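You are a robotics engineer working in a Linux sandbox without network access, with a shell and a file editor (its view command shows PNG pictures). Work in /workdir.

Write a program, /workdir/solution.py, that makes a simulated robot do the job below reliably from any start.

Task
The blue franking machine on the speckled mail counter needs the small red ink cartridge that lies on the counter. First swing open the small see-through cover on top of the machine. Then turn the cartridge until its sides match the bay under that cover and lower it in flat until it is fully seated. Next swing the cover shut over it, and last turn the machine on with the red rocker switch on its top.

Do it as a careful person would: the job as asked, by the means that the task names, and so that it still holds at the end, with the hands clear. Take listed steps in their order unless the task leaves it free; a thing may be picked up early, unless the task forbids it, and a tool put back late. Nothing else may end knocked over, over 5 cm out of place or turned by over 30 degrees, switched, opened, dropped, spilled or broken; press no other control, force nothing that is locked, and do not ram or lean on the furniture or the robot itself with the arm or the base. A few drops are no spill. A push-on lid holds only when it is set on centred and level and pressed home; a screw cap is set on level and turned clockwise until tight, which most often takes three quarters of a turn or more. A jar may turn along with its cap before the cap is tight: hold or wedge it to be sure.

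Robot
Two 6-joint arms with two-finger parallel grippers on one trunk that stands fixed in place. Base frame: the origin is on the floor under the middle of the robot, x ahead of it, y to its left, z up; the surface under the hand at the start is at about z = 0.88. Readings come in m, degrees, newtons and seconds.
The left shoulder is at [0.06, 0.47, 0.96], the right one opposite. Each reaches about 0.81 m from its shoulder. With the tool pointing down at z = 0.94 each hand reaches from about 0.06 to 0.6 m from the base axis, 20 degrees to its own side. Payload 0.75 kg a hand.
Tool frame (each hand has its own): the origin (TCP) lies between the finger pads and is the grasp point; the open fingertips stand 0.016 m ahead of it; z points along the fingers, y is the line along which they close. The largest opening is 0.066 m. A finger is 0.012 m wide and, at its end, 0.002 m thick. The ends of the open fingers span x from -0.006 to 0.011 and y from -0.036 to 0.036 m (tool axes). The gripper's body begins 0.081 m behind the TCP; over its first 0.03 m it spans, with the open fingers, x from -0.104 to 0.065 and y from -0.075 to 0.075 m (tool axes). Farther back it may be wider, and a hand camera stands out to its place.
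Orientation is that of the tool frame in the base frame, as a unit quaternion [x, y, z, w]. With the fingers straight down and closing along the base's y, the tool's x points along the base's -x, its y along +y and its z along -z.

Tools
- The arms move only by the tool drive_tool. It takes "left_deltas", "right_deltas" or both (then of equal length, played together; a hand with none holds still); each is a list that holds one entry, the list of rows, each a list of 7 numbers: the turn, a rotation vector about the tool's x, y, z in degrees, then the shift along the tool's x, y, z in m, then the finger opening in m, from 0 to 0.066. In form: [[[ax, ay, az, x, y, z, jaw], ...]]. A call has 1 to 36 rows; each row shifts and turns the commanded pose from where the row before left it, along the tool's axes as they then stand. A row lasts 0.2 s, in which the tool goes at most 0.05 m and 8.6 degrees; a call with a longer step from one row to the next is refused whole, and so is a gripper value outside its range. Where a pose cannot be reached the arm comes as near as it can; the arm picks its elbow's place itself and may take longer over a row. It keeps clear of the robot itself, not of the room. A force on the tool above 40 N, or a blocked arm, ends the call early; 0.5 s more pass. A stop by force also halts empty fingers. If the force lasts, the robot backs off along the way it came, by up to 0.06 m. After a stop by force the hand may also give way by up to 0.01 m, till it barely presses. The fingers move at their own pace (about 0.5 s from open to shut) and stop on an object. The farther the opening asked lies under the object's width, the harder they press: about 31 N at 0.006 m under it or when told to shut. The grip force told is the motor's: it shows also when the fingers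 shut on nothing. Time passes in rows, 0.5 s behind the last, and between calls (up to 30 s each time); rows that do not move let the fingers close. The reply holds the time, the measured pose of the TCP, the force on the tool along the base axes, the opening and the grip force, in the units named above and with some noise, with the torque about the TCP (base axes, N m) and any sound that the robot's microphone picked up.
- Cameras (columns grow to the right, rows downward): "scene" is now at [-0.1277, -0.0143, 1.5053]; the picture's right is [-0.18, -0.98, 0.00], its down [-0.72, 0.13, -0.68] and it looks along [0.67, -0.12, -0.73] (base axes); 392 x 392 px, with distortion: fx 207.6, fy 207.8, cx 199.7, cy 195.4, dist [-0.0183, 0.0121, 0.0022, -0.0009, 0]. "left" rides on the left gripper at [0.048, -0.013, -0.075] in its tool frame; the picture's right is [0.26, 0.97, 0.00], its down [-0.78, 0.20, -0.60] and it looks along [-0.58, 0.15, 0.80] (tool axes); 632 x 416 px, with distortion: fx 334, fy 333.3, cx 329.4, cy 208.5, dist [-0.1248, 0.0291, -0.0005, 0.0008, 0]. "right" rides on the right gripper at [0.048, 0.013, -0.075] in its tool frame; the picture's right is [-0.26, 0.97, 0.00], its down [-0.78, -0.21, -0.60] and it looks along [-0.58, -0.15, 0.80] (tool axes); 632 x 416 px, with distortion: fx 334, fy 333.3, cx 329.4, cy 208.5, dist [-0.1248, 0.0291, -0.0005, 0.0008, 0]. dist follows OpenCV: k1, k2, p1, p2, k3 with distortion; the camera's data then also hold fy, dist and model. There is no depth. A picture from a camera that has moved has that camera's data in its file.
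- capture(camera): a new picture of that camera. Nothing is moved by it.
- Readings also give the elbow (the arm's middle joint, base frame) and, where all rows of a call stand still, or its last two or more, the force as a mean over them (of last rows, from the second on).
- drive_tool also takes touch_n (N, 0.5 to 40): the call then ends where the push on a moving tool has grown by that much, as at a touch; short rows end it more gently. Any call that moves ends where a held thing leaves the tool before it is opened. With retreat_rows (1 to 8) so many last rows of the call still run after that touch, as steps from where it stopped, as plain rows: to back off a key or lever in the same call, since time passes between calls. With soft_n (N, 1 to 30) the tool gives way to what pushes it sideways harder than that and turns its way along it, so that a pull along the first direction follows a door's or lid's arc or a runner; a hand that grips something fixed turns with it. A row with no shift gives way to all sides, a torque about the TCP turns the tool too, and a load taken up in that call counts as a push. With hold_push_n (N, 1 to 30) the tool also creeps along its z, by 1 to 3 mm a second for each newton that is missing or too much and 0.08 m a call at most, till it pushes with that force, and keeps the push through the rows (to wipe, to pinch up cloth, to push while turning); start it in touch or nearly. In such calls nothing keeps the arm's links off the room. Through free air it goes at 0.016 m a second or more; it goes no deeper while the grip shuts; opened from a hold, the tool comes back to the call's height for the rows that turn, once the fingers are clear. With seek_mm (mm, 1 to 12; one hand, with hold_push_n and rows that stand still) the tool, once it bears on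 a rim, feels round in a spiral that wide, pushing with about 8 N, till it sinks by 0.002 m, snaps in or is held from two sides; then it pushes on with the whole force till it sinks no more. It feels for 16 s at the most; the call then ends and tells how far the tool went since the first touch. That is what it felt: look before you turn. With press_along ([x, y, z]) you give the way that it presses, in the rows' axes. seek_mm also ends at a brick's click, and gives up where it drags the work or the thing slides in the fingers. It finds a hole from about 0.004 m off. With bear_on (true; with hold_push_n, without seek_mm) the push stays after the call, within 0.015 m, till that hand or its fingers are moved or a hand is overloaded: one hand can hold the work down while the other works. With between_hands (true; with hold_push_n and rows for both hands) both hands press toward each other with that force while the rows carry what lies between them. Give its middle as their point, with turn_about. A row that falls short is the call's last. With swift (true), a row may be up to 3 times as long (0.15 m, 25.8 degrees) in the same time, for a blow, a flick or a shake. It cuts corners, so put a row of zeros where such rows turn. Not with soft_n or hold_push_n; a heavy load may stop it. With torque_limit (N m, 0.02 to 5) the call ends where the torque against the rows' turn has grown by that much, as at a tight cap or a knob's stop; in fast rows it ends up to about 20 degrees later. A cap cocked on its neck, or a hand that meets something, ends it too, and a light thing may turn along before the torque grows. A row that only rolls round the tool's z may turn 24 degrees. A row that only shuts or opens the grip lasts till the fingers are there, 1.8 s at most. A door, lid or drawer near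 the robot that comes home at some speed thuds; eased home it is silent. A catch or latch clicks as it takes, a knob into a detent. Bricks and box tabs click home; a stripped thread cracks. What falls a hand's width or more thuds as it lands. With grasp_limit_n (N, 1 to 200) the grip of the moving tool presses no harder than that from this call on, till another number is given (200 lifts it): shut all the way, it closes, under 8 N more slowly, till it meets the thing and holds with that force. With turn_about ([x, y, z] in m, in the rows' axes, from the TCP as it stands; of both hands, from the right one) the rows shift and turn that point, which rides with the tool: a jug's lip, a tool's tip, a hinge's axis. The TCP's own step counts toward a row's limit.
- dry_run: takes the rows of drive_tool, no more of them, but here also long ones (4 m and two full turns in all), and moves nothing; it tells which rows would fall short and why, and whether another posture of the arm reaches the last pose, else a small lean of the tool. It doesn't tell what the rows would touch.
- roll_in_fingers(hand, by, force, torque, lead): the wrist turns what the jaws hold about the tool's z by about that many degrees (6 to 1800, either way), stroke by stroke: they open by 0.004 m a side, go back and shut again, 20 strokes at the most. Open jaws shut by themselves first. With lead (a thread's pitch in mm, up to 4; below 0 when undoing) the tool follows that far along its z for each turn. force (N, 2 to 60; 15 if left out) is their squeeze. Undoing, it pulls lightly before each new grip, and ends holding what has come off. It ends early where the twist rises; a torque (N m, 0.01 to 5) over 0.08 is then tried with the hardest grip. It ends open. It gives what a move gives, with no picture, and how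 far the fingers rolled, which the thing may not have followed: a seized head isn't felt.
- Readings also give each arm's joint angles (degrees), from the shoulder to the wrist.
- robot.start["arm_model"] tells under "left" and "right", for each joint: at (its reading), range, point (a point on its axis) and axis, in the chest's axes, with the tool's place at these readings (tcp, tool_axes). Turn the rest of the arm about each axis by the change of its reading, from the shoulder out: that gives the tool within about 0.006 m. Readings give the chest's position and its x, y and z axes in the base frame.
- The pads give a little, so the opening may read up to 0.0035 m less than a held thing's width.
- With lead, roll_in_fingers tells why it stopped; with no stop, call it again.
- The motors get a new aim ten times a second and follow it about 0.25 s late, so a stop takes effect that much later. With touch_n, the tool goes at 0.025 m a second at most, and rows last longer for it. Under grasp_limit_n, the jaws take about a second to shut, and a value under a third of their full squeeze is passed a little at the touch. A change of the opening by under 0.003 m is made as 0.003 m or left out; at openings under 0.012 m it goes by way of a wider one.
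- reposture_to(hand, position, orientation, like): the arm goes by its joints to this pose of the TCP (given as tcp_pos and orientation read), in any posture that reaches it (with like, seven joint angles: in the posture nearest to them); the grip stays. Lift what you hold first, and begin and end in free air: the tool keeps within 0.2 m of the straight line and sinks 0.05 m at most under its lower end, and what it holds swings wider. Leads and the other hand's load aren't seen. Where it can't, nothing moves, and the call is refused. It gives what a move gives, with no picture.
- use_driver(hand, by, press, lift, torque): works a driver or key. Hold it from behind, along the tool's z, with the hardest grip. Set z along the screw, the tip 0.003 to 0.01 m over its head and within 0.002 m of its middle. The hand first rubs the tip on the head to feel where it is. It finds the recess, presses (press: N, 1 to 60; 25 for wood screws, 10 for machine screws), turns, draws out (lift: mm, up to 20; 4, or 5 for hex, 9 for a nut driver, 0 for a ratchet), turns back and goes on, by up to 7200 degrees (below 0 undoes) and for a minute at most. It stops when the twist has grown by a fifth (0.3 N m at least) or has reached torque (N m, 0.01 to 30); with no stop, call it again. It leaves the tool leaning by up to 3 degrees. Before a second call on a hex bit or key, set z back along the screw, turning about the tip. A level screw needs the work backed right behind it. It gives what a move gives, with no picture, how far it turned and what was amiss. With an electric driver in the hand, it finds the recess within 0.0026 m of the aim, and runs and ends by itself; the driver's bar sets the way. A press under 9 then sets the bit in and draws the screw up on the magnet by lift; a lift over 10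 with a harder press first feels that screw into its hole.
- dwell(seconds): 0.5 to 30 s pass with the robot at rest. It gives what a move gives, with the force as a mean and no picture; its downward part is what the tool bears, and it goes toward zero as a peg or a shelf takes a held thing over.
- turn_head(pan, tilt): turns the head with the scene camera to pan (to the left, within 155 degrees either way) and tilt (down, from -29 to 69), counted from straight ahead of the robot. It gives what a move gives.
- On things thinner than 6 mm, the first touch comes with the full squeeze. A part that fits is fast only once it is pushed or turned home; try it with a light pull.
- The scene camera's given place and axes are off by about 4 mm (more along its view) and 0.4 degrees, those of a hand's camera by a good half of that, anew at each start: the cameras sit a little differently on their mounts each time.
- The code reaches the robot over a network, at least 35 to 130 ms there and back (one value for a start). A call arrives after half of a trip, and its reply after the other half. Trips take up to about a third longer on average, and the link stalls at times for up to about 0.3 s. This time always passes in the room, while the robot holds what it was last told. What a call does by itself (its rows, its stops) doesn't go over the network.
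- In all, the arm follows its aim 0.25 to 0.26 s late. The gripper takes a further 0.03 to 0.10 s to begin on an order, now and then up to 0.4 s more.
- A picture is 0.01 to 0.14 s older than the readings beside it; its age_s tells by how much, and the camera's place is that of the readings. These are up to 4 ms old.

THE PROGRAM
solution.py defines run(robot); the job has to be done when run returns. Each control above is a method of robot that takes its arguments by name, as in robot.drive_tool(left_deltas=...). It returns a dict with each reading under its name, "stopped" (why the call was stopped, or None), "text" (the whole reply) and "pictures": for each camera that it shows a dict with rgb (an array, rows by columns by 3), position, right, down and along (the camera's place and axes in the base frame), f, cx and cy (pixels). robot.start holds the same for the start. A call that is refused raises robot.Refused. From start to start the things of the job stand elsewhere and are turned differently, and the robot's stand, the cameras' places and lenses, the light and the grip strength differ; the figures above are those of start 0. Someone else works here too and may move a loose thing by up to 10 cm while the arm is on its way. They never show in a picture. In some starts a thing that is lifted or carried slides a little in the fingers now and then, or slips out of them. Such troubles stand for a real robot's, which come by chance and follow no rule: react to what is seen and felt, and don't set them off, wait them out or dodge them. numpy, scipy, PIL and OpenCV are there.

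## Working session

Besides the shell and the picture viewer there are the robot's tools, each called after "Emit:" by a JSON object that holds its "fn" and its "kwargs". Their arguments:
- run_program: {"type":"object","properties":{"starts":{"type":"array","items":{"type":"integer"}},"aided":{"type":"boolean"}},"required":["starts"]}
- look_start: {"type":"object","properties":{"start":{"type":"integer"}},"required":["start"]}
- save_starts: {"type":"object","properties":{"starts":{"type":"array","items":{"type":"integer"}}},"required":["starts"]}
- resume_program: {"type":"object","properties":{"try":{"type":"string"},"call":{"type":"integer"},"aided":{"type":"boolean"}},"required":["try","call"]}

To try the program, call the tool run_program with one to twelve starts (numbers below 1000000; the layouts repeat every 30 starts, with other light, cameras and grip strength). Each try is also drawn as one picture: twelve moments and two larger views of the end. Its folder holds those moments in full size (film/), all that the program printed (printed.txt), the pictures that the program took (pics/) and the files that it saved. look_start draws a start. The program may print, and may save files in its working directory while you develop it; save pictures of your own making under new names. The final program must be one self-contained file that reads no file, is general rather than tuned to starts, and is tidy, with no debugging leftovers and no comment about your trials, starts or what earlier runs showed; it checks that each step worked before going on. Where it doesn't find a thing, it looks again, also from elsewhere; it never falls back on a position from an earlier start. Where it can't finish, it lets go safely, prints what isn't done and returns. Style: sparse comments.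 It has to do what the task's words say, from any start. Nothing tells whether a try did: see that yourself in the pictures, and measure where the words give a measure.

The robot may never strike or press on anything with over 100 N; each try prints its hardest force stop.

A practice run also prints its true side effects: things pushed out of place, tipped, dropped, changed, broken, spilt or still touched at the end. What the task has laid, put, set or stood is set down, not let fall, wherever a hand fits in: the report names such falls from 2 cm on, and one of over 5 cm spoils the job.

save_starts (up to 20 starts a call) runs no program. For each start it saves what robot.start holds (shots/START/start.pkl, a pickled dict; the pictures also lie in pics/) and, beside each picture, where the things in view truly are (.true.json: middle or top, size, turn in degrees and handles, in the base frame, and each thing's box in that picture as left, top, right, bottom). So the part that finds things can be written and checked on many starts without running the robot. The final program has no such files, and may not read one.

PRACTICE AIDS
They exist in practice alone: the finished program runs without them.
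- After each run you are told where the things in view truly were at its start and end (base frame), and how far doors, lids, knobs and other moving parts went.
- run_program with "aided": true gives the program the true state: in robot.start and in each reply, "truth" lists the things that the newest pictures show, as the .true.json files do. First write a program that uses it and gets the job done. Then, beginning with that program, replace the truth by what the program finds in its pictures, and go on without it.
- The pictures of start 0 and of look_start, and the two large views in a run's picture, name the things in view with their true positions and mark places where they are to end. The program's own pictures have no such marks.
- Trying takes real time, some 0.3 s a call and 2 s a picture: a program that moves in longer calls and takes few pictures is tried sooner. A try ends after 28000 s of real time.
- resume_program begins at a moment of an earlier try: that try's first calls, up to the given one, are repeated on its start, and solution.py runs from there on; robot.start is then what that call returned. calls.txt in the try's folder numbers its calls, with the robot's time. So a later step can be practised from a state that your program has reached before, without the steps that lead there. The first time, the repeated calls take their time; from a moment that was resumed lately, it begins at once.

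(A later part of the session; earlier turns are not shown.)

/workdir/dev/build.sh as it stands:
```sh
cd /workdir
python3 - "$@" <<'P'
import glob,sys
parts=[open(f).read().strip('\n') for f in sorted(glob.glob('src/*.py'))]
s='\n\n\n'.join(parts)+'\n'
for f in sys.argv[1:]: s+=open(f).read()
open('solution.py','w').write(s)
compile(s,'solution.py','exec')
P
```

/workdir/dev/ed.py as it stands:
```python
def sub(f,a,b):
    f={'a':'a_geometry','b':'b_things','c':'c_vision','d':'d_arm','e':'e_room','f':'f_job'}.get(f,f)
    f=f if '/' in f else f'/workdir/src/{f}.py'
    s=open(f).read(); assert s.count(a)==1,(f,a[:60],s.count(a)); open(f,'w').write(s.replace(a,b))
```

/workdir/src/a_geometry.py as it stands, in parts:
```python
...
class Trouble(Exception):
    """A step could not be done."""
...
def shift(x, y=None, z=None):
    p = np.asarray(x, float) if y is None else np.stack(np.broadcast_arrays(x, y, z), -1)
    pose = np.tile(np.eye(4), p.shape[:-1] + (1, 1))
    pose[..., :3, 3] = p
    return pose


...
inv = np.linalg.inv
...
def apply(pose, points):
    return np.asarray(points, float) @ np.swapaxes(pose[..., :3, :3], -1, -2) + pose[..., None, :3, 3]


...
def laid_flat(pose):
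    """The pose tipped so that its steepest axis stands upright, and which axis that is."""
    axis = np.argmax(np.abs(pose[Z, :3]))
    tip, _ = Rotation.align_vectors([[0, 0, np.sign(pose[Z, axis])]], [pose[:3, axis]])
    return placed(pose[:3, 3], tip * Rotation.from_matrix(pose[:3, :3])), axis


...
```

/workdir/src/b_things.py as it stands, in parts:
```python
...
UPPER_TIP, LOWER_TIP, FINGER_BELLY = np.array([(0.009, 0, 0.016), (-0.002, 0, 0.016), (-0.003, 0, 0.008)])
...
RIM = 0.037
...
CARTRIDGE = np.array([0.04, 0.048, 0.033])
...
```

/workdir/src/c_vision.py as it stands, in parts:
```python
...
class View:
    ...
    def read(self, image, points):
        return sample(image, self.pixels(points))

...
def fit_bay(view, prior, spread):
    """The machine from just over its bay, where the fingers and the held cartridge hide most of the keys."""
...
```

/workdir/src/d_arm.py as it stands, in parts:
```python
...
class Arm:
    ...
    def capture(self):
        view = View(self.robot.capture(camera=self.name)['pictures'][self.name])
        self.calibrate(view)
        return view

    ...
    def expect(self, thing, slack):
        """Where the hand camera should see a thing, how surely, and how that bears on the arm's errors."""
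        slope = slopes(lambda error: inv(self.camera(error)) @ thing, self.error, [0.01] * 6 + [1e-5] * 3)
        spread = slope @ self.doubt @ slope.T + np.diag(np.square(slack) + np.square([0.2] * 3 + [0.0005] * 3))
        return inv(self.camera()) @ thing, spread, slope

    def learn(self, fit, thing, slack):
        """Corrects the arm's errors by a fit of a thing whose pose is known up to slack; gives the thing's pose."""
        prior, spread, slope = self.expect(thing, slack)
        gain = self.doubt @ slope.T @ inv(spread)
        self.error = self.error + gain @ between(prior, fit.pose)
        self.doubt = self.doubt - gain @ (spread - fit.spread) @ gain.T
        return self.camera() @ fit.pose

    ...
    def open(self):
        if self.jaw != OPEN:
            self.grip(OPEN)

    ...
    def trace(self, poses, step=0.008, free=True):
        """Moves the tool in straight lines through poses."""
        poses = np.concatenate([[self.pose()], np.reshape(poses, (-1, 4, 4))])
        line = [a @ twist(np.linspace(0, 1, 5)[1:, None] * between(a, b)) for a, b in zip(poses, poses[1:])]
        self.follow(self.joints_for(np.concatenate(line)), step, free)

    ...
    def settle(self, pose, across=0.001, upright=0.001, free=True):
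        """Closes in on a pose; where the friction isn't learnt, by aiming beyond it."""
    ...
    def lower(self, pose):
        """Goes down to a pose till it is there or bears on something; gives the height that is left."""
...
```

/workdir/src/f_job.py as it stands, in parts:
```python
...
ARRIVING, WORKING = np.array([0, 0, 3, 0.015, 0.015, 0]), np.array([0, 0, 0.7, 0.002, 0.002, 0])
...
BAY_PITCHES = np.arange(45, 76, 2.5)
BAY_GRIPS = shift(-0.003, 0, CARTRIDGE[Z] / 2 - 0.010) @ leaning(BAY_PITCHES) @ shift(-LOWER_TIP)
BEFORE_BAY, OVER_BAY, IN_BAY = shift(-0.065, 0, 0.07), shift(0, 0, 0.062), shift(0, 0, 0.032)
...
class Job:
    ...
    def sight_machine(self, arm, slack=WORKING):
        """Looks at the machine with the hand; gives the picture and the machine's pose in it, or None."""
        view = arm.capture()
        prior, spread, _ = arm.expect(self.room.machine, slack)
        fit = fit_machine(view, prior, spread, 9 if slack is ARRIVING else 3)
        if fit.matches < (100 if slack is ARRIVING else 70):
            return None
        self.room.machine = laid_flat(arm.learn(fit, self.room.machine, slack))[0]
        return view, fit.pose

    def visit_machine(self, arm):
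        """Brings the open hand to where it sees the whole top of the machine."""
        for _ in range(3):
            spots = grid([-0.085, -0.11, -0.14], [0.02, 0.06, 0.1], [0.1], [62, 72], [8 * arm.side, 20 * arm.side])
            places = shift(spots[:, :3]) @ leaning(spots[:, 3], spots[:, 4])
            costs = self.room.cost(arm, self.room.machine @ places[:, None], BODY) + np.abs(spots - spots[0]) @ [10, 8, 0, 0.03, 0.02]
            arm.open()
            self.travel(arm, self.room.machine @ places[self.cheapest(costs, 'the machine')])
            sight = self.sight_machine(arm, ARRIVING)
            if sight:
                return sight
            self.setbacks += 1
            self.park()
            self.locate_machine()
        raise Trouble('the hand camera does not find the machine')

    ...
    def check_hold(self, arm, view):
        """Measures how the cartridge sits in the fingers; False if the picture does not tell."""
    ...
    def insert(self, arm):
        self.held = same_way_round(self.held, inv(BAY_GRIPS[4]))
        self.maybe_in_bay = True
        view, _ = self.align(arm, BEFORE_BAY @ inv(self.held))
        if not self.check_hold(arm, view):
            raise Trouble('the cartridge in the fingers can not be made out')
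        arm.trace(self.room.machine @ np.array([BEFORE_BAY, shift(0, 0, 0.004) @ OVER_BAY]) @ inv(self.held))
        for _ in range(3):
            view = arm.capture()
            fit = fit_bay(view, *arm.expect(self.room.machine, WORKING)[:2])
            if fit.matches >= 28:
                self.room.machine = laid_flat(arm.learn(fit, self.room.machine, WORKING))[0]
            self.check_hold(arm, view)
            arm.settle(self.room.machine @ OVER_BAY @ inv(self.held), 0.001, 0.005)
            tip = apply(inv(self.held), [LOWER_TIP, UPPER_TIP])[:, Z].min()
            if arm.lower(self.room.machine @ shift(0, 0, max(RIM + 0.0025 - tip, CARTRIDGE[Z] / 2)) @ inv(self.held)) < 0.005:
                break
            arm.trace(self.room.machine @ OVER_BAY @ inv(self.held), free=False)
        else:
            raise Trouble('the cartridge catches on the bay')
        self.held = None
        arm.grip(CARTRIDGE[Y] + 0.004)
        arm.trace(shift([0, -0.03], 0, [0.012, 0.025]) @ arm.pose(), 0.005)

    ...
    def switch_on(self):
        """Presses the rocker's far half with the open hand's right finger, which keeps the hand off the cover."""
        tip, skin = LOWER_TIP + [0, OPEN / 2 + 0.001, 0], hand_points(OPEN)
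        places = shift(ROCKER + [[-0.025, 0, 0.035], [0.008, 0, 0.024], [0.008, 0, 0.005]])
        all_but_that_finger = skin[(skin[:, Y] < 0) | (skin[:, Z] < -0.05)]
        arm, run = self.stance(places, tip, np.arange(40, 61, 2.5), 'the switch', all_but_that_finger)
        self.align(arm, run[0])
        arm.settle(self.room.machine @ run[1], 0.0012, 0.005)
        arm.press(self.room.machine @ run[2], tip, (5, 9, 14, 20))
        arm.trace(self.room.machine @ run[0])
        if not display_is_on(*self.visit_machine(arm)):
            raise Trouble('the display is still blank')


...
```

```bash
cd /workdir/dev; python3 - <<'P'
from ed import sub
sub('f','(100 if slack is ARRIVING else 70)','(100 if slack is ARRIVING else 50)')
sub('f','[[-0.025, 0, 0.035], [0.008, 0, 0.024]','[[-0.05, -0.035, 0.04], [0.008, 0, 0.024]')
sub('f','CARTRIDGE[Z] / 2 - 0.010)','CARTRIDGE[Z] / 2 - 0.009)')
s=open('/workdir/src/f_job.py').read()
a=s.index('        for _ in range(3):\n            view = arm.capture()\n            fit = fit_bay'); b=s.index("        else:\n            raise Trouble('the cartridge catches")
sub('f',s[a:b],'''        for lead in shift([0.0015, 0.0035, -0.0005], 0, 0):
            view = arm.capture()
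            fit = fit_bay(view, *arm.expect(self.room.machine, WORKING)[:2])
            if fit.matches >= 28:
                self.room.machine = laid_flat(arm.learn(fit, self.room.machine, WORKING))[0]
            self.check_hold(arm, view)
            # the fingers don't fit into the bay, so they stop just over its rim
            tip = apply(inv(self.held), [LOWER_TIP, UPPER_TIP])[:, Z].min()
            deepest = shift(0, 0, max(RIM + 0.0025 - tip, CARTRIDGE[Z] / 2))
            over, inside = self.room.machine @ lead @ np.array([OVER_BAY, deepest]) @ inv(self.held)
            arm.settle(over, 0.001, 0.005)
            if arm.lower(inside) < 0.005:
                break
            arm.trace(over, free=False)
''')
P
python3 t15.py | grep -o "^0.[0-9]* [-0-9.]*\|the switch.*"; cd ..; sh dev/build.sh dev/log.py; grep -c . runs/011_*/trace.txt; grep -h "STANCE the switch" -A7 runs/011_start{13,29,16}/trace.txt | cut -c1-150;  grep -h "STANCE the cover" -A14 runs/011_start{13,29}/trace.txt | cut -c1-150 | tail -16
```

```text
0.606 -0.23
the switch right p48 h25 r0 bend 36 gap 24|
0.556 -0.18
the switch right p48 h25 r0 bend 37 gap 24|
0.556 -0.08
the switch left  p50 h-8 r0 bend 46 gap 34|
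0.556 0.02
the switch left  p40 h-8 r0 bend 57 gap 48|
0.556 -0.28
the switch right p40 h8 r0 bend 44 gap 46|
0.606 -0.03
the switch left  p50 h-8 r0 bend 44 gap 34|
0.606 -0.28
the switch right p48 h20 r0 bend 47 gap 26|
0.556 -0.23
the switch right p48 h14 r0 bend 45 gap 27|
0.656 -0.28
the switch right p50 h20 r0 bend 31 gap 20|
0.656 -0.23
the switch right p55 h30 r-15 bend 25 gap 12|
runs/011_start0/trace.txt:89
runs/011_start13/trace.txt:150
runs/011_start16/trace.txt:63
runs/011_start21/trace.txt:85
runs/011_start25/trace.txt:83
runs/011_start29/trace.txt:84
143  253 STANCE the switch left pitch 52 head -8 cam top roll 0 bend 45
145  256 M[31] 100 sur 0.4 [0.  0.2 0.1] [ 1.  -1.9  0.1] cov -0.0 sw -12.0 align<switch_on
147  258 M[32] 95 sur 0.4 [ 0.1  0.1 -0.1] [-0.   0.2 -0.5] cov -0.0 sw -12.0 align<switch_on
149  262    trace miss [1.5 0.2 4. ] [-0.2  0.7 -0.5] F [4.0, -5.0, 7.7] [0.09, 0.21, 0.2] bend 47 press
150  263 .. heard: click
150  263 push -5 moved [ 1.1  3.  -2.8] lag [-0.19, -0.25, -0.03, -0.29, -0.61, 1.06] F [1.6, -0.8, 8.1]
153  268 M[33] 257 sur 0.1 [ 0.  -0.1  0. ] [-0.7  1.2 -0.2] cov -0.0 sw 12.0 visit_machine<switch_on
153  268    display_is_on True
--
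 85  163 STANCE the switch left pitch 50 head -8 cam top roll 0 bend 45
 87  165 M[22] 110 sur 0.7 [ 0.1  0.3 -0. ] [ 0.5 -1.   0.1] cov -0.0 sw -12.0 align<switch_on
 89  166 M[23] 106 sur 0.2 [ 0.   0.1 -0. ] [ 0.1 -0.1  0.1] cov -0.0 sw -12.0 align<switch_on
 91  170 .. heard: click
 91  170    trace miss [1.6 1.4 1. ] [ 0.2  0.1 -0.1] F [6.1, -6.5, 8.5] [0.04, 0.31, 0.17] bend 47 press
 94  176 M[24] 201 sur 0.2 [ 0.2 -0.  -0.1] [-1.   0.3 -1. ] cov -0.0 sw 12.0 visit_machine<switch_on
 94  176    display_is_on True
--
 64  100 STANCE the switch left pitch 40 head -8 cam top roll 0 bend 59
 66  103 M[15] 155 sur 1.8 [-0.7  0.1  0.5] [2.1 2.2 3.2] cov -0.0 sw -12.0 align<switch_on
 68  107    trace miss [2.4 0.7 3.4] [ 0.2  0.7 -0.7] F [6.1, -2.9, 8.4] [0.08, 0.2, 0.15] bend 62 press
 69  109 .. heard: click
 69  109 push -5 moved [ 0.2  1.5 -2.8] lag [-0.1, 0.07, -0.18, -0.22, -0.32, 0.67] F [2.6, -0.2, 5.9]
 72  114 M[16] 185 sur 0.6 [ 0.6 -0.2 -0.3] [-0.9 -1.6 -0.8] cov -0.0 sw 12.0 visit_machine<switch_on
 72  114    display_is_on True
--
 67  124 STANCE the cover right pitch 75 head 30 cam top roll -30 bend 32
 69  127 M[18] 221 sur 1.5 [-0.   0.8  0.4] [-3.9 -0.2 -3.2] cov 100.0 sw -12.0 align<shut_cover
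 71  128 M[19] 216 sur 0.1 [-0.   0.1 -0. ] [0.1 0.  0. ] cov 100.0 sw -12.0 align<shut_cover
 74  138    trace miss [-2.1  0.7  5.3] [ 0.6  0.4 -0.6] F [11.9, 9.4, -1.5] [0.12, 0.06, 0.23] bend 65 shut_cover
 76  140    trace miss [-0.7  0.9  5.1] [ 0.4  0.5 -0.5] F [2.9, 1.3, 5.7] [0.06, 0.14, 0.34] bend 67 press
 77  142 .. heard: click
 77  142 push -8 moved [-0.9 -0.2 -4.2] lag [-0.12, -0.31, -0.43, 0.34, 0.17, -0.8] F [2.6, -0.7, 6.1]
 81  148 M[20] 264 sur 0.1 [-0.1 -0.4 -0.4] [ 2.5 -0.7  1.9] cov -0.0 sw -12.0 visit_machine<shut_cover
 81  148    cover_angle 0.5
 85  163 M[21] 250 sur 2.6 [ 4.6 -0.4 -1.4] [ 6.1  2.5 -4.2] cov -0.0 sw -12.0 visit_machine<stance
 85  163 STANCE the switch left pitch 50 head -8 cam top roll 0 bend 45
 87  165 M[22] 110 sur 0.7 [ 0.1  0.3 -0. ] [ 0.5 -1.   0.1] cov -0.0 sw -12.0 align<switch_on
 89  166 M[23] 106 sur 0.2 [ 0.   0.1 -0. ] [ 0.1 -0.1  0.1] cov -0.0 sw -12.0 align<switch_on
 91  170 .. heard: click
 91  170    trace miss [1.6 1.4 1. ] [ 0.2  0.1 -0.1] F [6.1, -6.5, 8.5] [0.04, 0.31, 0.17] bend 47 press
```

Emit:
{"fn": "run_program", "kwargs": {"starts": [55,51,43,3,8,10,15,18], "aided": true}}

```text
start 55: the program ran to its end; ended at 175 s after 103 calls; force stops 0; side effects: none; picture: runs/012_start55/film.png
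truly, at the start (base frame, m): franker ink cartridge middle [0.435, 0.0, 0.896], turned -39.0 degrees; franker ink bay top [0.655, -0.23, 1.019], turned -90.0 degrees; franking machine power switch middle [0.67, -0.1, 1.018], turned to -12.0 degrees (shut -12.0, open 12.0); tax notice middle [0.5, -0.5, 0.88], its own corners [[0.357, -0.397, 0.881], [0.364, -0.613, 0.881], [0.643, -0.603, 0.88], [0.636, -0.387, 0.88]], 100% lying open; franking machine refill key middle [0.544, -0.27, 0.991], slid to -0.0 (shut 0.0, open 0.002); franking machine priority key middle [0.544, -0.22, 0.991], slid to -0.0 (shut 0.0, open 0.002); franking machine large key middle [0.544, -0.175, 0.991], slid to -0.0 (shut 0.0, open 0.002); franking machine letter key middle [0.544, -0.13, 0.991], slid to -0.0 (shut 0.0, open 0.002)
truly, at the end (base frame, m): franker ink cover middle [0.652, -0.23, 1.058], turned to -0.0 degrees (shut 0.0, open 100.0); franker ink cartridge middle [0.656, -0.229, 1.036], turned -89.0 degrees; franker ink bay top [0.656, -0.23, 1.019], turned -90.0 degrees; franking machine power switch middle [0.671, -0.1, 1.018], turned to 12.0 degrees (shut -12.0, open 12.0); tax notice middle [0.5, -0.5, 0.88], its own corners [[0.357, -0.397, 0.881], [0.364, -0.613, 0.881], [0.643, -0.603, 0.88], [0.636, -0.387, 0.88]], 100% lying open; franking machine refill key middle [0.544, -0.27, 0.991], slid to -0.0 (shut 0.0, open 0.002); franking machine priority key middle [0.544, -0.22, 0.991], slid to -0.0 (shut 0.0, open 0.002); franking machine large key middle [0.544, -0.175, 0.991], slid to -0.0 (shut 0.0, open 0.002)
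truly, parts that move: franking machine power switch turns from -12 (shut) to 12 (open) degrees: -12 at the start, -12 to 12 on the way, 12 at the end; franking machine refill key slides from 0 (shut) to 2 (open) mm: -0 at the start, -0 to -0 on the way, -0 at the end; franking machine priority key slides from 0 (shut) to 2 (open) mm: -0 at the start, -0 to -0 on the way, -0 at the end; franking machine large key slides from 0 (shut) to 2 (open) mm: -0 at the start, -0 to -0 on the way, -0 at the end; franking machine letter key slides from 0 (shut) to 2 (open) mm: -0 at the start, -0 to -0 on the way, -0 at the end; second mail drawer slides from 0 (shut) to 390 (open) mm: 0 at the start, 0 to 0 on the way, 0 at the end; franker ink cover turns from 0 (shut) to 100 (open) degrees: -0 at the start, -0 to 100 on the way, -0 at the end; franking machine zero key slides from 0 (shut) to 2 (open) mm: -0 at the start, -0 to -0 on the way, -0 at the end
 43   77 !! stopped drive_tool stopped in row 6 (right hand): the held thing left the tool; the commanded pose
 43   77 ## TROUBLE the right arm stopped in row 6 (right hand): the held thing left the tool; the commanded p

start 51: the program ran to its end; ended at 174 s after 102 calls; force stops 0; side effects: none; picture: runs/012_start51/film.png
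truly, at the start (base frame, m): franker ink cover middle [0.652, -0.28, 1.058], turned to -0.0 degrees (shut 0.0, open 100.0); franker ink cartridge middle [0.397, 0.113, 0.896], turned 92.0 degrees; franker ink bay top [0.656, -0.28, 1.019], turned -90.0 degrees; franking machine refill key middle [0.544, -0.32, 0.991], slid to -0.0 (shut 0.0, open 0.002); tax notice middle [0.5, -0.55, 0.88], its own corners [[0.357, -0.447, 0.881], [0.364, -0.663, 0.881], [0.643, -0.653, 0.88], [0.636, -0.438, 0.88]], 100% lying open; franking machine priority key middle [0.544, -0.27, 0.991], slid to -0.0 (shut 0.0, open 0.002); franking machine large key middle [0.544, -0.225, 0.991], slid to -0.0 (shut 0.0, open 0.002); franking machine letter key middle [0.544, -0.18, 0.991], slid to -0.0 (shut 0.0, open 0.002)
truly, at the end (base frame, m): franker ink cover middle [0.651, -0.28, 1.058], turned to -0.0 degrees (shut 0.0, open 100.0); franker ink cartridge middle [0.656, -0.28, 1.036], turned 91.0 degrees; franker ink bay top [0.655, -0.28, 1.019], turned -90.0 degrees; franking machine refill key middle [0.544, -0.32, 0.991], slid to -0.0 (shut 0.0, open 0.002); tax notice middle [0.5, -0.55, 0.88], its own corners [[0.357, -0.447, 0.881], [0.364, -0.663, 0.881], [0.643, -0.653, 0.88], [0.636, -0.438, 0.88]], 100% lying open; franking machine priority key middle [0.544, -0.27, 0.991], slid to -0.0 (shut 0.0, open 0.002); franking machine large key middle [0.544, -0.225, 0.991], slid to -0.0 (shut 0.0, open 0.002); franking machine letter key middle [0.544, -0.18, 0.991], slid to -0.0 (shut 0.0, open 0.002)
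truly, parts that move: franker ink cover turns from 0 (shut) to 100 (open) degrees: -0 at the start, -0 to 100 on the way, -0 at the end; franking machine refill key slides from 0 (shut) to 2 (open) mm: -0 at the start, -0 to -0 on the way, -0 at the end; franking machine priority key slides from 0 (shut) to 2 (open) mm: -0 at the start, -0 to -0 on the way, -0 at the end; franking machine large key slides from 0 (shut) to 2 (open) mm: -0 at the start, -0 to -0 on the way, -0 at the end; franking machine letter key slides from 0 (shut) to 2 (open) mm: -0 at the start, -0 to -0 on the way, -0 at the end; second mail drawer slides from 0 (shut) to 390 (open) mm: 0 at the start, 0 to 0 on the way, 0 at the end; franking machine power switch turns from -12 (shut) to 12 (open) degrees: -12 at the start, -12 to 12 on the way, 12 at the end; franking machine zero key slides from 0 (shut) to 2 (open) mm: -0 at the start, -0 to -0 on the way, -0 at the end

start 43: the program ran to its end; ended at 183 s after 98 calls; force stops 0; side effects: none; picture: runs/012_start43/film.png
truly, at the start (base frame, m): franker ink cover middle [0.602, -0.03, 1.058], turned to -0.0 degrees (shut 0.0, open 100.0); franker ink cartridge middle [0.355, 0.144, 0.896], turned 33.0 degrees; franker ink bay top [0.606, -0.03, 1.019], turned -90.0 degrees; outgoing post tray middle [0.43, -0.61, 0.905], turned -90.0 degrees; annual accounts middle [0.58, -0.61, 0.998], turned -90.0 degrees; tax notice middle [0.45, -0.3, 0.88], its own corners [[0.307, -0.197, 0.881], [0.315, -0.413, 0.881], [0.593, -0.403, 0.88], [0.586, -0.187, 0.88]], 100% lying open; audit report middle [0.622, -0.61, 0.998], turned -90.0 degrees; report cooling rack middle [0.61, -0.61, 0.935], turned -90.0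 degrees
truly, at the end (base frame, m): franker ink cover middle [0.602, -0.03, 1.058], turned to -0.0 degrees (shut 0.0, open 100.0); franker ink cartridge middle [0.604, -0.029, 1.036], turned -89.0 degrees; franker ink bay top [0.605, -0.03, 1.019], turned -90.0 degrees; outgoing post tray middle [0.43, -0.61, 0.905], turned -90.0 degrees; annual accounts middle [0.58, -0.61, 0.998], turned -90.0 degrees; tax notice middle [0.45, -0.3, 0.88], its own corners [[0.307, -0.197, 0.881], [0.315, -0.413, 0.881], [0.593, -0.403, 0.88], [0.586, -0.187, 0.88]], 100% lying open; audit report middle [0.622, -0.61, 0.998], turned -90.0 degrees; report cooling rack middle [0.61, -0.61, 0.935], turned -90.0 degrees
truly, parts that move: franker ink cover turns from 0 (shut) to 100 (open) degrees: -0 at the start, -0 to 100 on the way, -0 at the end; franking machine priority key slides from 0 (shut) to 2 (open) mm: -0 at the start, -0 to -0 on the way, -0 at the end; franking machine large key slides from 0 (shut) to 2 (open) mm: -0 at the start, -0 to -0 on the way, -0 at the end; franking machine refill key slides from 0 (shut) to 2 (open) mm: -0 at the start, -0 to -0 on the way, -0 at the end; franking machine letter key slides from 0 (shut) to 2 (open) mm: -0 at the start, -0 to -0 on the way, -0 at the end; second mail drawer slides from 0 (shut) to 390 (open) mm: 0 at the start, 0 to 0 on the way, 0 at the end; franking machine power switch turns from -12 (shut) to 12 (open) degrees: -12 at the start, -12 to 12 on the way, 11.9 at the end; franking machine zero key slides from 0 (shut) to 2 (open) mm: -0 at the start, -0 to -0 on the way, -0 at the end

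start 3: the program ran to its end; ended at 162 s after 81 calls; force stops 0; side effects: none; picture: runs/012_start3/film.png
truly, at the start (base frame, m): franker ink cover middle [0.552, -0.18, 1.058], turned to -0.0 degrees (shut 0.0, open 100.0); franker ink cartridge middle [0.302, 0.124, 0.896], turned -60.0 degrees; franker ink bay top [0.556, -0.18, 1.019], turned -90.0 degrees; tax notice middle [0.4, -0.45, 0.88], its own corners [[0.257, -0.347, 0.881], [0.264, -0.563, 0.881], [0.543, -0.553, 0.88], [0.536, -0.337, 0.88]], 100% lying open; franking machine refill key middle [0.444, -0.22, 0.991], slid to -0.0 (shut 0.0, open 0.002); franking machine priority key middle [0.444, -0.17, 0.991], slid to -0.0 (shut 0.0, open 0.002); outgoing post tray middle [0.38, -0.76, 0.905], turned -90.0 degrees; annual accounts middle [0.53, -0.76, 0.998], turned -90.0 degrees; franking machine large key middle [0.444, -0.125, 0.991], slid to -0.0 (shut 0.0, open 0.002); audit report middle [0.572, -0.76, 0.998], turned -90.0 degrees; franking machine letter key middle [0.444, -0.08, 0.991], slid to -0.0 (shut 0.0, open 0.002)
truly, at the end (base frame, m): franker ink cover middle [0.552, -0.18, 1.058], turned to -0.0 degrees (shut 0.0, open 100.0); franker ink cartridge middle [0.554, -0.181, 1.036], turned -89.0 degrees; franker ink bay top [0.555, -0.18, 1.019], turned -90.0 degrees; tax notice middle [0.4, -0.45, 0.88], its own corners [[0.257, -0.347, 0.881], [0.264, -0.563, 0.881], [0.543, -0.553, 0.88], [0.536, -0.337, 0.88]], 100% lying open; franking machine refill key middle [0.444, -0.22, 0.991], slid to -0.0 (shut 0.0, open 0.002); franking machine priority key middle [0.444, -0.17, 0.991], slid to -0.0 (shut 0.0, open 0.002); outgoing post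 tray middle [0.38, -0.76, 0.905], turned -90.0 degrees; annual accounts middle [0.53, -0.76, 0.998], turned -90.0 degrees; franking machine large key middle [0.444, -0.125, 0.991], slid to -0.0 (shut 0.0, open 0.002); audit report middle [0.572, -0.76, 0.998], turned -90.0 degrees
truly, parts that move: franker ink cover turns from 0 (shut) to 100 (open) degrees: -0 at the start, -0 to 100 on the way, -0 at the end; franking machine refill key slides from 0 (shut) to 2 (open) mm: -0 at the start, -0 to -0 on the way, -0 at the end; franking machine priority key slides from 0 (shut) to 2 (open) mm: -0 at the start, -0 to -0 on the way, -0 at the end; franking machine large key slides from 0 (shut) to 2 (open) mm: -0 at the start, -0 to -0 on the way, -0 at the end; franking machine letter key slides from 0 (shut) to 2 (open) mm: -0 at the start, -0 to -0 on the way, -0 at the end; second mail drawer slides from 0 (shut) to 390 (open) mm: 0 at the start, 0 to 0 on the way, 0 at the end; franking machine power switch turns from -12 (shut) to 12 (open) degrees: -12 at the start, -12 to 12 on the way, 12 at the end; franking machine zero key slides from 0 (shut) to 2 (open) mm: -0 at the start, -0 to -0 on the way, -0 at the end
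 26   58 ## TROUBLE the cartridge can no longer be taken this way @ pick<load_cartridge

start 8: the program ran to its end; ended at 132 s after 69 calls; force stops 0; side effects: none; picture: runs/012_start8/film.png
truly, at the start (base frame, m): franker ink cover middle [0.552, -0.08, 1.058], turned to -0.0 degrees (shut 0.0, open 100.0); franker ink cartridge middle [0.282, 0.052, 0.896], turned -47.0 degrees; franker ink bay top [0.556, -0.08, 1.019], turned -90.0 degrees; tax notice middle [0.4, -0.35, 0.88], its own corners [[0.257, -0.247, 0.881], [0.264, -0.463, 0.881], [0.543, -0.453, 0.88], [0.536, -0.237, 0.88]], 100% lying open; outgoing post tray middle [0.38, -0.66, 0.905], turned -90.0 degrees; annual accounts middle [0.53, -0.66, 0.998], turned -90.0 degrees; audit report middle [0.572, -0.66, 0.998], turned -90.0 degrees; report cooling rack middle [0.56, -0.66, 0.935], turned -90.0 degrees; franking machine refill key middle [0.444, -0.12, 0.991], slid to -0.0 (shut 0.0, open 0.002)
truly, at the end (base frame, m): franker ink cover middle [0.551, -0.08, 1.058], turned to -0.0 degrees (shut 0.0, open 100.0); franker ink cartridge middle [0.556, -0.08, 1.036], turned -89.0 degrees; franker ink bay top [0.555, -0.08, 1.019], turned -90.0 degrees; tax notice middle [0.4, -0.35, 0.88], its own corners [[0.257, -0.247, 0.881], [0.264, -0.463, 0.881], [0.543, -0.453, 0.88], [0.536, -0.237, 0.88]], 100% lying open; outgoing post tray middle [0.38, -0.66, 0.905], turned -90.0 degrees; annual accounts middle [0.53, -0.66, 0.998], turned -90.0 degrees; audit report middle [0.572, -0.66, 0.998], turned -90.0 degrees; report cooling rack middle [0.56, -0.66, 0.935], turned -90.0 degrees; franking machine refill key middle [0.444, -0.12, 0.991], slid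 to -0.0 (shut 0.0, open 0.002)
truly, parts that move: franker ink cover turns from 0 (shut) to 100 (open) degrees: -0 at the start, -0 to 100 on the way, -0 at the end; franking machine refill key slides from 0 (shut) to 2 (open) mm: -0 at the start, -0 to -0 on the way, -0 at the end; franking machine priority key slides from 0 (shut) to 2 (open) mm: -0 at the start, -0 to -0 on the way, -0 at the end; franking machine large key slides from 0 (shut) to 2 (open) mm: -0 at the start, -0 to -0 on the way, -0 at the end; franking machine letter key slides from 0 (shut) to 2 (open) mm: -0 at the start, -0 to -0 on the way, -0 at the end; second mail drawer slides from 0 (shut) to 390 (open) mm: 0 at the start, 0 to 0 on the way, 0 at the end; franking machine power switch turns from -12 (shut) to 12 (open) degrees: -12 at the start, -12 to 12 on the way, 12 at the end; franking machine nine key slides from 0 (shut) to 2 (open) mm: -0 at the start, -0 to -0 on the way, -0 at the end

start 10: the program ran to its end; ended at 171 s after 87 calls; force stops 0; side effects: none; picture: runs/012_start10/film.png
truly, at the start (base frame, m): franker ink cover middle [0.552, -0.28, 1.058], turned to -0.0 degrees (shut 0.0, open 100.0); franker ink cartridge middle [0.262, 0.106, 0.896], turned 64.0 degrees; franker ink bay top [0.556, -0.28, 1.019], turned -90.0 degrees; franking machine refill key middle [0.444, -0.32, 0.991], slid to -0.0 (shut 0.0, open 0.002); franking machine priority key middle [0.444, -0.27, 0.991], slid to -0.0 (shut 0.0, open 0.002); tax notice middle [0.4, -0.55, 0.88], its own corners [[0.257, -0.447, 0.881], [0.264, -0.663, 0.881], [0.543, -0.653, 0.88], [0.536, -0.438, 0.88]], 100% lying open; franking machine large key middle [0.444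, -0.225, 0.991], slid to -0.0 (shut 0.0, open 0.002); franking machine letter key middle [0.444, -0.18, 0.991], slid to -0.0 (shut 0.0, open 0.002); franking machine nine key middle [0.549, -0.222, 1.017], slid to -0.0 (shut 0.0, open 0.002); franking machine zero key middle [0.53, -0.202, 1.017], slid to -0.0 (shut 0.0, open 0.002); franking machine six key middle [0.568, -0.222, 1.017], slid to -0.0 (shut 0.0, open 0.002); franking machine eight key middle [0.549, -0.202, 1.017], slid to -0.0 (shut 0.0, open 0.002); franking machine middle [0.508, -0.19, 0.968], turned -90.0 degrees; franking machine five key middle [0.568, -0.202, 1.017], slid to -0.0 (shut 0.0, open 0.002); franking machine seven key middle [0.549, -0.182, 1.017], slid to -0.0 (shut 0.0, open 0.002); franking machine two key middle [0.587, -0.202, 1.017], slid to -0.0 (shut 0.0, open 0.002)
truly, at the end (base frame, m): franker ink cover middle [0.552, -0.28, 1.058], turned to -0.0 degrees (shut 0.0, open 100.0); franker ink cartridge middle [0.556, -0.279, 1.036], turned -88.0 degrees; franker ink bay top [0.556, -0.28, 1.019], turned -90.0 degrees; franking machine refill key middle [0.444, -0.32, 0.991], slid to -0.0 (shut 0.0, open 0.002); franking machine priority key middle [0.444, -0.27, 0.991], slid to -0.0 (shut 0.0, open 0.002); tax notice middle [0.4, -0.55, 0.88], its own corners [[0.257, -0.447, 0.881], [0.264, -0.663, 0.881], [0.543, -0.653, 0.88], [0.536, -0.438, 0.88]], 100% lying open; franking machine large key middle [0.444, -0.225, 0.991], slid to -0.0 (shut 0.0, open 0.002); franking machine letter key middle [0.444, -0.18, 0.991], slid to -0.0 (shut 0.0, open 0.002); franking machine nine key middle [0.549, -0.222, 1.017], slid to -0.0 (shut 0.0, open 0.002); franking machine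 zero key middle [0.53, -0.202, 1.017], slid to -0.0 (shut 0.0, open 0.002); franking machine six key middle [0.568, -0.222, 1.017], slid to -0.0 (shut 0.0, open 0.002); franking machine eight key middle [0.549, -0.202, 1.017], slid to -0.0 (shut 0.0, open 0.002); franking machine middle [0.508, -0.19, 0.968], turned -90.0 degrees; franking machine five key middle [0.568, -0.202, 1.017], slid to -0.0 (shut 0.0, open 0.002); franking machine seven key middle [0.549, -0.182, 1.017], slid to -0.0 (shut 0.0, open 0.002); franking machine two key middle [0.587, -0.202, 1.017], slid to -0.0 (shut 0.0, open 0.002)
truly, parts that move: franker ink cover turns from 0 (shut) to 100 (open) degrees: -0 at the start, -0 to 100 on the way, -0 at the end; franking machine refill key slides from 0 (shut) to 2 (open) mm: -0 at the start, -0 to -0 on the way, -0 at the end; franking machine priority key slides from 0 (shut) to 2 (open) mm: -0 at the start, -0 to -0 on the way, -0 at the end; franking machine large key slides from 0 (shut) to 2 (open) mm: -0 at the start, -0 to -0 on the way, -0 at the end; franking machine letter key slides from 0 (shut) to 2 (open) mm: -0 at the start, -0 to -0 on the way, -0 at the end; franking machine nine key slides from 0 (shut) to 2 (open) mm: -0 at the start, -0 to -0 on the way, -0 at the end; franking machine zero key slides from 0 (shut) to 2 (open) mm: -0 at the start, -0 to -0 on the way, -0 at the end; franking machine six key slides from 0 (shut) to 2 (open) mm: -0 at the start, -0 to -0 on the way, -0 at the end

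start 15: the program ran to its end; ended at 333 s after 162 calls; force stops 0; side effects: none; picture: runs/012_start15/film.png
truly, at the start (base frame, m): franker ink cover middle [0.602, -0.28, 1.058], turned to -0.0 degrees (shut 0.0, open 100.0); franker ink cartridge middle [0.328, 0.086, 0.896], turned -148.0 degrees; franker ink bay top [0.606, -0.28, 1.019], turned -90.0 degrees; franking machine refill key middle [0.494, -0.32, 0.991], slid to -0.0 (shut 0.0, open 0.002); franking machine priority key middle [0.494, -0.27, 0.991], slid to -0.0 (shut 0.0, open 0.002); tax notice middle [0.45, -0.55, 0.88], its own corners [[0.307, -0.447, 0.881], [0.314, -0.663, 0.881], [0.593, -0.653, 0.88], [0.586, -0.438, 0.88]], 100% lying open; franking machine large key middle [0.494, -0.225, 0.991], slid to -0.0 (shut 0.0, open 0.002); franking machine letter key middle [0.494, -0.18, 0.991], slid to -0.0 (shut 0.0, open 0.002); franking machine zero key middle [0.58, -0.202, 1.017], slid to -0.0 (shut 0.0, open 0.002); franking machine middle [0.558, -0.19, 0.968], turned -90.0 degrees; franking machine eight key middle [0.599, -0.202, 1.017], slid to -0.0 (shut 0.0, open 0.002); franking machine seven key middle [0.599, -0.182, 1.017], slid to -0.0 (shut 0.0, open 0.002); franking machine five key middle [0.618, -0.202, 1.017], slid to -0.0 (shut 0.0, open 0.002)
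truly, at the end (base frame, m): franker ink cover middle [0.602, -0.28, 1.058], turned to -0.0 degrees (shut 0.0, open 100.0); franker ink cartridge middle [0.607, -0.281, 1.036], turned -92.0 degrees; franker ink bay top [0.606, -0.28, 1.019], turned -90.0 degrees; franking machine power switch middle [0.621, -0.15, 1.018], turned to 12.0 degrees (shut -12.0, open 12.0); franking machine refill key middle [0.494, -0.32, 0.991], slid to -0.0 (shut 0.0, open 0.002); franking machine priority key middle [0.494, -0.27, 0.991], slid to -0.0 (shut 0.0, open 0.002); tax notice middle [0.45, -0.55, 0.88], its own corners [[0.307, -0.447, 0.881], [0.314, -0.663, 0.881], [0.593, -0.653, 0.88], [0.586, -0.438, 0.88]], 100% lying open; franking machine large key middle [0.494, -0.225, 0.991], slid to -0.0 (shut 0.0, open 0.002); franking machine letter key middle [0.494, -0.18, 0.991], slid to -0.0 (shut 0.0, open 0.002); franking machine zero key middle [0.58, -0.202, 1.017], slid to -0.0 (shut 0.0, open 0.002); franking machine middle [0.558, -0.19, 0.968], turned -90.0 degrees; franking machine eight key middle [0.599, -0.202, 1.017], slid to -0.0 (shut 0.0, open 0.002); franking machine seven key middle [0.599, -0.182, 1.017], slid to -0.0 (shut 0.0, open 0.002)
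truly, parts that move: franker ink cover turns from 0 (shut) to 100 (open) degrees: -0 at the start, -0 to 100 on the way, -0 at the end; franking machine refill key slides from 0 (shut) to 2 (open) mm: -0 at the start, -0 to -0 on the way, -0 at the end; franking machine priority key slides from 0 (shut) to 2 (open) mm: -0 at the start, -0 to -0 on the way, -0 at the end; franking machine large key slides from 0 (shut) to 2 (open) mm: -0 at the start, -0 to -0 on the way, -0 at the end; franking machine letter key slides from 0 (shut) to 2 (open) mm: -0 at the start, -0 to -0 on the way, -0 at the end; franking machine zero key slides from 0 (shut) to 2 (open) mm: -0 at the start, -0 to -0 on the way, -0 at the end; franking machine eight key slides from 0 (shut) to 2 (open) mm: -0 at the start, -0 to -0 on the way, -0 at the end; franking machine seven key slides from 0 (shut) to 2 (open) mm: -0 at the start, -0 to -0 on the way, -0 at the end
 27   59 !! stopped drive_tool stopped in row 9 (left hand): the held thing left the tool; the commanded pose 
 27   59 ## TROUBLE the left arm stopped in row 9 (left hand): the held thing left the tool; the commanded pos
 36   76 ## TROUBLE the cartridge is out of reach @ cheapest<load_cartridge
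 72  149 !! stopped drive_tool stopped in row 4 (right hand): the held thing left the tool; the commanded pose
 72  149 ## TROUBLE the right arm stopped in row 4 (right hand): the held thing left the tool; the commanded p
128  269 ## TROUBLE the cover has not caught @ shut_cover

start 18: the program ran to its end; ended at 148 s after 85 calls; force stops 0; side effects: none; picture: runs/012_start18/film.png
truly, at the start (base frame, m): franker ink cover middle [0.552, -0.23, 1.058], turned to -0.0 degrees (shut 0.0, open 100.0); franker ink cartridge middle [0.273, -0.082, 0.896], turned -157.0 degrees; franker ink bay top [0.556, -0.23, 1.019], turned -90.0 degrees; franking machine refill key middle [0.444, -0.27, 0.991], slid to -0.0 (shut 0.0, open 0.002); tax notice middle [0.4, -0.5, 0.88], its own corners [[0.257, -0.397, 0.881], [0.265, -0.613, 0.881], [0.543, -0.603, 0.88], [0.536, -0.387, 0.88]], 100% lying open; franking machine priority key middle [0.444, -0.22, 0.991], slid to -0.0 (shut 0.0, open 0.002); franking machine large key middle [0.444, -0.175, 0.991], slid to -0.0 (shut 0.0, open 0.002); franking machine letter key middle [0.444, -0.13, 0.991], slid to -0.0 (shut 0.0, open 0.002); franking machine middle [0.508, -0.14, 0.968], turned -90.0 degrees; outgoing post tray middle [0.38, -0.81, 0.905], turned -90.0 degrees; annual accounts middle [0.53, -0.81, 0.998], turned -90.0 degrees
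truly, at the end (base frame, m): franker ink cover middle [0.552, -0.23, 1.058], turned to -0.0 degrees (shut 0.0, open 100.0); franker ink cartridge middle [0.556, -0.231, 1.036], turned 88.0 degrees; franker ink bay top [0.556, -0.23, 1.019], turned -90.0 degrees; franking machine refill key middle [0.444, -0.27, 0.991], slid to -0.0 (shut 0.0, open 0.002); tax notice middle [0.4, -0.5, 0.88], its own corners [[0.257, -0.397, 0.881], [0.265, -0.613, 0.881], [0.543, -0.603, 0.88], [0.536, -0.387, 0.88]], 100% lying open; franking machine priority key middle [0.444, -0.22, 0.991], slid to -0.0 (shut 0.0, open 0.002); franking machine large key middle [0.444, -0.175, 0.991], slid to -0.0 (shut 0.0, open 0.002); franking machine letter key middle [0.444, -0.13, 0.991], slid to -0.0 (shut 0.0, open 0.002); franking machine middle [0.508, -0.14, 0.968], turned -90.0 degrees; outgoing post tray middle [0.38, -0.81, 0.905], turned -90.0 degrees; annual accounts middle [0.53, -0.81, 0.998], turned -90.0 degrees
truly, parts that move: franker ink cover turns from 0 (shut) to 100 (open) degrees: -0 at the start, -0 to 100 on the way, -0 at the end; franking machine refill key slides from 0 (shut) to 2 (open) mm: -0 at the start, -0 to -0 on the way, -0 at the end; franking machine priority key slides from 0 (shut) to 2 (open) mm: -0 at the start, -0 to -0 on the way, -0 at the end; franking machine large key slides from 0 (shut) to 2 (open) mm: -0 at the start, -0 to -0 on the way, -0 at the end; franking machine letter key slides from 0 (shut) to 2 (open) mm: -0 at the start, -0 to -0 on the way, -0 at the end; second mail drawer slides from 0 (shut) to 390 (open) mm: 0 at the start, 0 to 0 on the way, 0 at the end; franking machine power switch turns from -12 (shut) to 12 (open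) degrees: -12 at the start, -12 to 12 on the way, 12 at the end; franking machine zero key slides from 0 (shut) to 2 (open) mm: -0 at the start, -0 to -0 on the way, -0 at the end
```

```bash
cd /workdir; grep -v "trace miss\|C\[" runs/012_start15/trace.txt | cut -c1-150 | sed -n 8,100p; grep -n "not caught" -B16 runs/012_start15/trace.txt | cut -c1-170
```

```text
 20   41 PICK left pitch 0 head -169 cam low span 0.040 [ 53.4  25.3  84.3   4.4  71.1 -93. ]
 22   49    cart left [337.7  96.8 896.7] yaw -146.0 up 1.00 true [0.328, 0.086, 0.896] -148.0
 26   56    width 0.0389
 26   56 SET [343.3  50.  896.5] up 1.0 pitch 0 head -90 cam low [ 55.7  33.8  69.    4.4  78.  -34.2]
 27   59 !! stopped drive_tool stopped in row 9 (left hand): the held thing left the tool; the commanded pose is now the measured one
 27   59 ## TROUBLE the left arm stopped in row 9 (left hand): the held thing left the tool; the commanded pose is now the measured one @ send<follow
 27   59    F [-0.4, 1.6, 0.5] [0.06, -0.06, 0.0] q [ 55.4  26.   67.9   4.6  82.1 -43.2]
 33   66    cart left [343.1  59.5 896.4] yaw -100.9 up 1.00 true [0.332, 0.052, 0.896] -102.0
 36   76    cart right [359.3  98.7 896.6] yaw -101.4 up 1.00 true [0.362, 0.098, 0.896] -103.0
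 36   76 ## TROUBLE the cartridge is out of reach @ cheapest<load_cartridge
 40   87    cart left [374.4 109.8 896.5] yaw -100.8 up 1.00 true [0.362, 0.098, 0.896] -103.0
 40   87 PICK left pitch 0 head 177 cam low span 0.048 [  48.6   27.    81.4    4.4   72.1 -142.5]
 42   96    cart left [373.2 106.5 896.7] yaw -98.4 up 1.00 true [0.362, 0.098, 0.896] -103.0
 44   98    cart left [373.8 106.4 896.6] yaw -98.7 up 1.00 true [0.362, 0.098, 0.896] -103.0
 51  108    width 0.0468
 51  108 SET [343.3 100.  896.5] up 1.0 pitch 0 head -150 cam low [ 52.3  25.   84.1   4.8  72.6 -99.5]
 53  110    hold True tip [ 5.3 -0.5 12.4] pitch 1 head 29 cam low w 0.0468
 58  118    set off [-0.1 -1.3  1. ]
 61  121    cart left [348.1  94.3 896.5] yaw -59.3 up 1.00 true [0.332, 0.092, 0.896] -63.0
 64  132    cart right [332.7  86.1 896.6] yaw -64.0 up 1.00 true [0.332, 0.092, 0.896] -63.0
 64  132 PICK right pitch 50 head 26 cam top span 0.048 [ 74.8  36.3  78.8 -56.8  43.5 -96.7]
 66  139    cart right [335.2  88.1 896.5] yaw -64.1 up 1.00 true [0.332, 0.092, 0.896] -63.0
 68  141    cart right [334.4  88.4 896.4] yaw -64.2 up 1.00 true [0.332, 0.092, 0.896] -63.0
 71  147    width 0.047
 72  149 !! stopped drive_tool stopped in row 4 (right hand): the held thing left the tool; the commanded pose is now the measured one
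 72  149 ## TROUBLE the right arm stopped in row 4 (right hand): the held thing left the tool; the commanded pose is now the measured one @ send<follo
 72  149    F [-1.1, -4.1, -0.8] [0.28, 0.06, 0.23] q [  68.5   25.6   78.4  -50.3   44.9 -105.5]
 77  158 M[15] 235 sur 2.3 [ 0.5  0.7 -2.2] [-4.5 -7.3 -1.2] cov 100.0 sw -12.0 visit_machine<stance
 77  158 STANCE the bay right pitch 60 head 8 cam top roll 0 bend 89
 79  160 M[16] 168 sur 1.7 [0.2 0.2 0. ] [-0.1  0.8  1. ] cov 100.0 sw -12.0 align<look_into_bay
 84  172    cart left [347.7 109.3 896.6] yaw 122.6 up 1.00 true [0.331, 0.097, 0.896] -62.0
 87  182    cart right [330.1  94.5 896.5] yaw 118.7 up 1.00 true [0.331, 0.097, 0.896] -62.0
 87  182 PICK right pitch 58 head 29 cam top span 0.048 [ 76.3  36.9  82.9 -72.   40.6 -81.2]
 89  188    cart right [336.5  90.1 896.5] yaw 116.9 up 1.00 true [0.331, 0.097, 0.896] -62.0
 91  190    cart right [336.   90.3 896.5] yaw 116.9 up 1.00 true [0.331, 0.097, 0.896] -62.0
 96  198    width 0.047
 98  203 M[21] 153 sur 5.3 [ 0.6  1.2 -1.4] [-4.9 -6.2 -4.3] cov 100.0 sw -12.0 align<insert
100  205 M[22] 177 sur 0.5 [-0.1  0.1  0.2] [0.  0.9 0.3] cov 100.0 sw -12.0 align<insert
100  205    hold True tip [-3.6 -0.6  4.4] pitch 57 head 1 cam top w 0.047
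102  208 B[23] 55 sur 4.2 [-0.2  0.3  0.3] [0.1 1.1 2.1]
102  208    hold True tip [-3.7 -0.4  5.2] pitch 58 head 1 cam top w 0.047
110  222 M[24] 264 sur 1.2 [-0.   0.2 -0.5] [-0.1 -2.3 -2.7] cov 100.0 sw -12.0 visit_machine<stance
110  222 STANCE the bay right pitch 60 head 8 cam top roll 0 bend 89
112  224 M[25] 158 sur 1.8 [-0.1  0.1  0.1] [-1.1  1.6  1. ] cov 100.0 sw -12.0 align<look_into_bay
114  226 M[26] 238 sur 0.2 [-0.1 -0.  -0.1] [ 1.  -1.4 -0.3] cov 100.0 sw -12.0 visit_machine<stance
114  226 STANCE the cover right pitch 50 head 30 cam top roll 0 bend 47
117  238 M[27] 227 sur 0.6 [-0.   0.3  0.4] [-1.6  2.7 -0.6] cov 100.0 sw -12.0 align<shut_cover
123  253 .. heard: click
123  253 push -8 moved [-1.1 -0.1 -2.5] lag [0.14, -0.39, -0.41, 0.35, -0.82, 0.11] F [0.5, -0.8, 9.6]
128  269 M[28] 257 sur 0.4 [ 0.3 -0.2 -0.1] [ 1.1 -1.  -0.2] cov -0.0 sw -12.0 visit_machine<shut_cover
128  269    cover_angle 8.75
128  269 ## TROUBLE the cover has not caught @ shut_cover
131  274 M[29] 237 sur 0.3 [-0.2 -0.   0.1] [-0.3  0.2  0.9] cov -0.0 sw -12.0 visit_machine<stance
131  274 STANCE the cover right pitch 55 head 8 cam top roll 0 bend 55
133  276 M[30] 235 sur 0.1 [-0.1  0.   0.1] [-0.4  0.5 -0.3] cov -0.0 sw -12.0 align<shut_cover
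135  277 M[31] 237 sur 0.5 [ 0.1 -0.  -0. ] [0.3 0.4 0.6] cov -0.0 sw -12.0 align<shut_cover
143  294 push -8 moved [-1.4 -1.  -5.7] lag [0.09, 0.13, -0.01, -0.36, -0.01, 0.53] F [4.1, 1.7, 9.0]
144  295 push -13 moved [-1.1 -2.1 -5.4] lag [0.39, -0.29, -0.32, -1.02, -0.33, 0.93] F [1.0, 1.1, 8.3]
145  297 push -18 moved [-1.7 -2.2 -5.5] lag [0.35, -0.74, -0.65, -0.68, -0.59, 0.41] F [3.2, 3.4, 12.9]
146  300 push -24 moved [-1.7 -3.6 -5.6] lag [0.35, -1.28, -0.9, -1.61, -0.96, 1.14] F [7.8, 4.6, 20.6]
147  302 push -30 moved [-3.2 -3.9 -5.6] lag [0.33, -1.95, -1.3, -0.9, -1.03, -0.09] F [0.3, 2.0, 19.4]
151  308 M[32] 264 sur 0.2 [ 0.1  0.  -0. ] [-0.  -0.7 -1. ] cov -0.0 sw -12.0 visit_machine<shut_cover
151  308    cover_angle 0.75
153  310 M[33] 264 sur 0.2 [ 0.  -0.2 -0.1] [ 0.5 -0.2  0.4] cov -0.0 sw -12.0 visit_machine<stance
153  310 STANCE the switch right pitch 45 head 20 cam top roll 0 bend 44
155  313 M[34] 176 sur 1.4 [-0.1  0.1  0.4] [0.4 1.5 2.4] cov -0.0 sw -12.0 align<switch_on
157  318 .. heard: click
160  323 M[35] 264 sur 0.3 [0.2 0.1 0.1] [-0.3  0.7 -2. ] cov -0.0 sw 12.0 visit_machine<switch_on
160  323    display_is_on True
120-104  211    trace miss [2.3 0.5 3.8] [0.1 0.4 0.5] F [2.9, 2.4, 5.5] [-0.13, 0.3, -0.28] bend 80 lower
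121-105  213    trace miss [1.5 1.4 4.3] [0.2 0.7 0.3] F [5.4, 2.9, 6.2] [-0.08, 0.28, -0.3] bend 81 lower
122-107  218    trace miss [ 1.4 -0.6  6.2] [0.  0.6 0.5] F [17.4, 6.2, 1.9] [0.24, -0.14, 0.27] bend 83 insert
123-110  222 M[24] 264 sur 1.2 [-0.   0.2 -0.5] [-0.1 -2.3 -2.7] cov 100.0 sw -12.0 visit_machine<stance
124-110  222 STANCE the bay right pitch 60 head 8 cam top roll 0 bend 89
125-112  224 M[25] 158 sur 1.8 [-0.1  0.1  0.1] [-1.1  1.6  1. ] cov 100.0 sw -12.0 align<look_into_bay
126-112  224 C[25] 1.00 sur 0.9 [-0.   0.7 -1.6] [ 3.4 -0.5 -0.8] look_into_bay<seat
127-114  226 M[26] 238 sur 0.2 [-0.1 -0.  -0.1] [ 1.  -1.4 -0.3] cov 100.0 sw -12.0 visit_machine<stance
128-114  226 STANCE the cover right pitch 50 head 30 cam top roll 0 bend 47
129-117  238 M[27] 227 sur 0.6 [-0.   0.3  0.4] [-1.6  2.7 -0.6] cov 100.0 sw -12.0 align<shut_cover
130-120  248    trace miss [-0.5  0.  -2.2] [ 0.3 -0.3 -0.6] F [18.8, 3.8, 4.9] [-0.15, 0.37, 0.15] bend 79 shut_cover
131-122  252    trace miss [ 0.8 -1.6  3.5] [-0.2  0.5 -0.2] F [-7.2, 0.4, 2.9] [0.02, -0.42, -0.14] bend 81 press
132-123  253 .. heard: click
133-123  253 push -8 moved [-1.1 -0.1 -2.5] lag [0.14, -0.39, -0.41, 0.35, -0.82, 0.11] F [0.5, -0.8, 9.6]
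134-128  269 M[28] 257 sur 0.4 [ 0.3 -0.2 -0.1] [ 1.1 -1.  -0.2] cov -0.0 sw -12.0 visit_machine<shut_cover
135-128  269    cover_angle 8.75
136:128  269 ## TROUBLE the cover has not caught @ shut_cover
```

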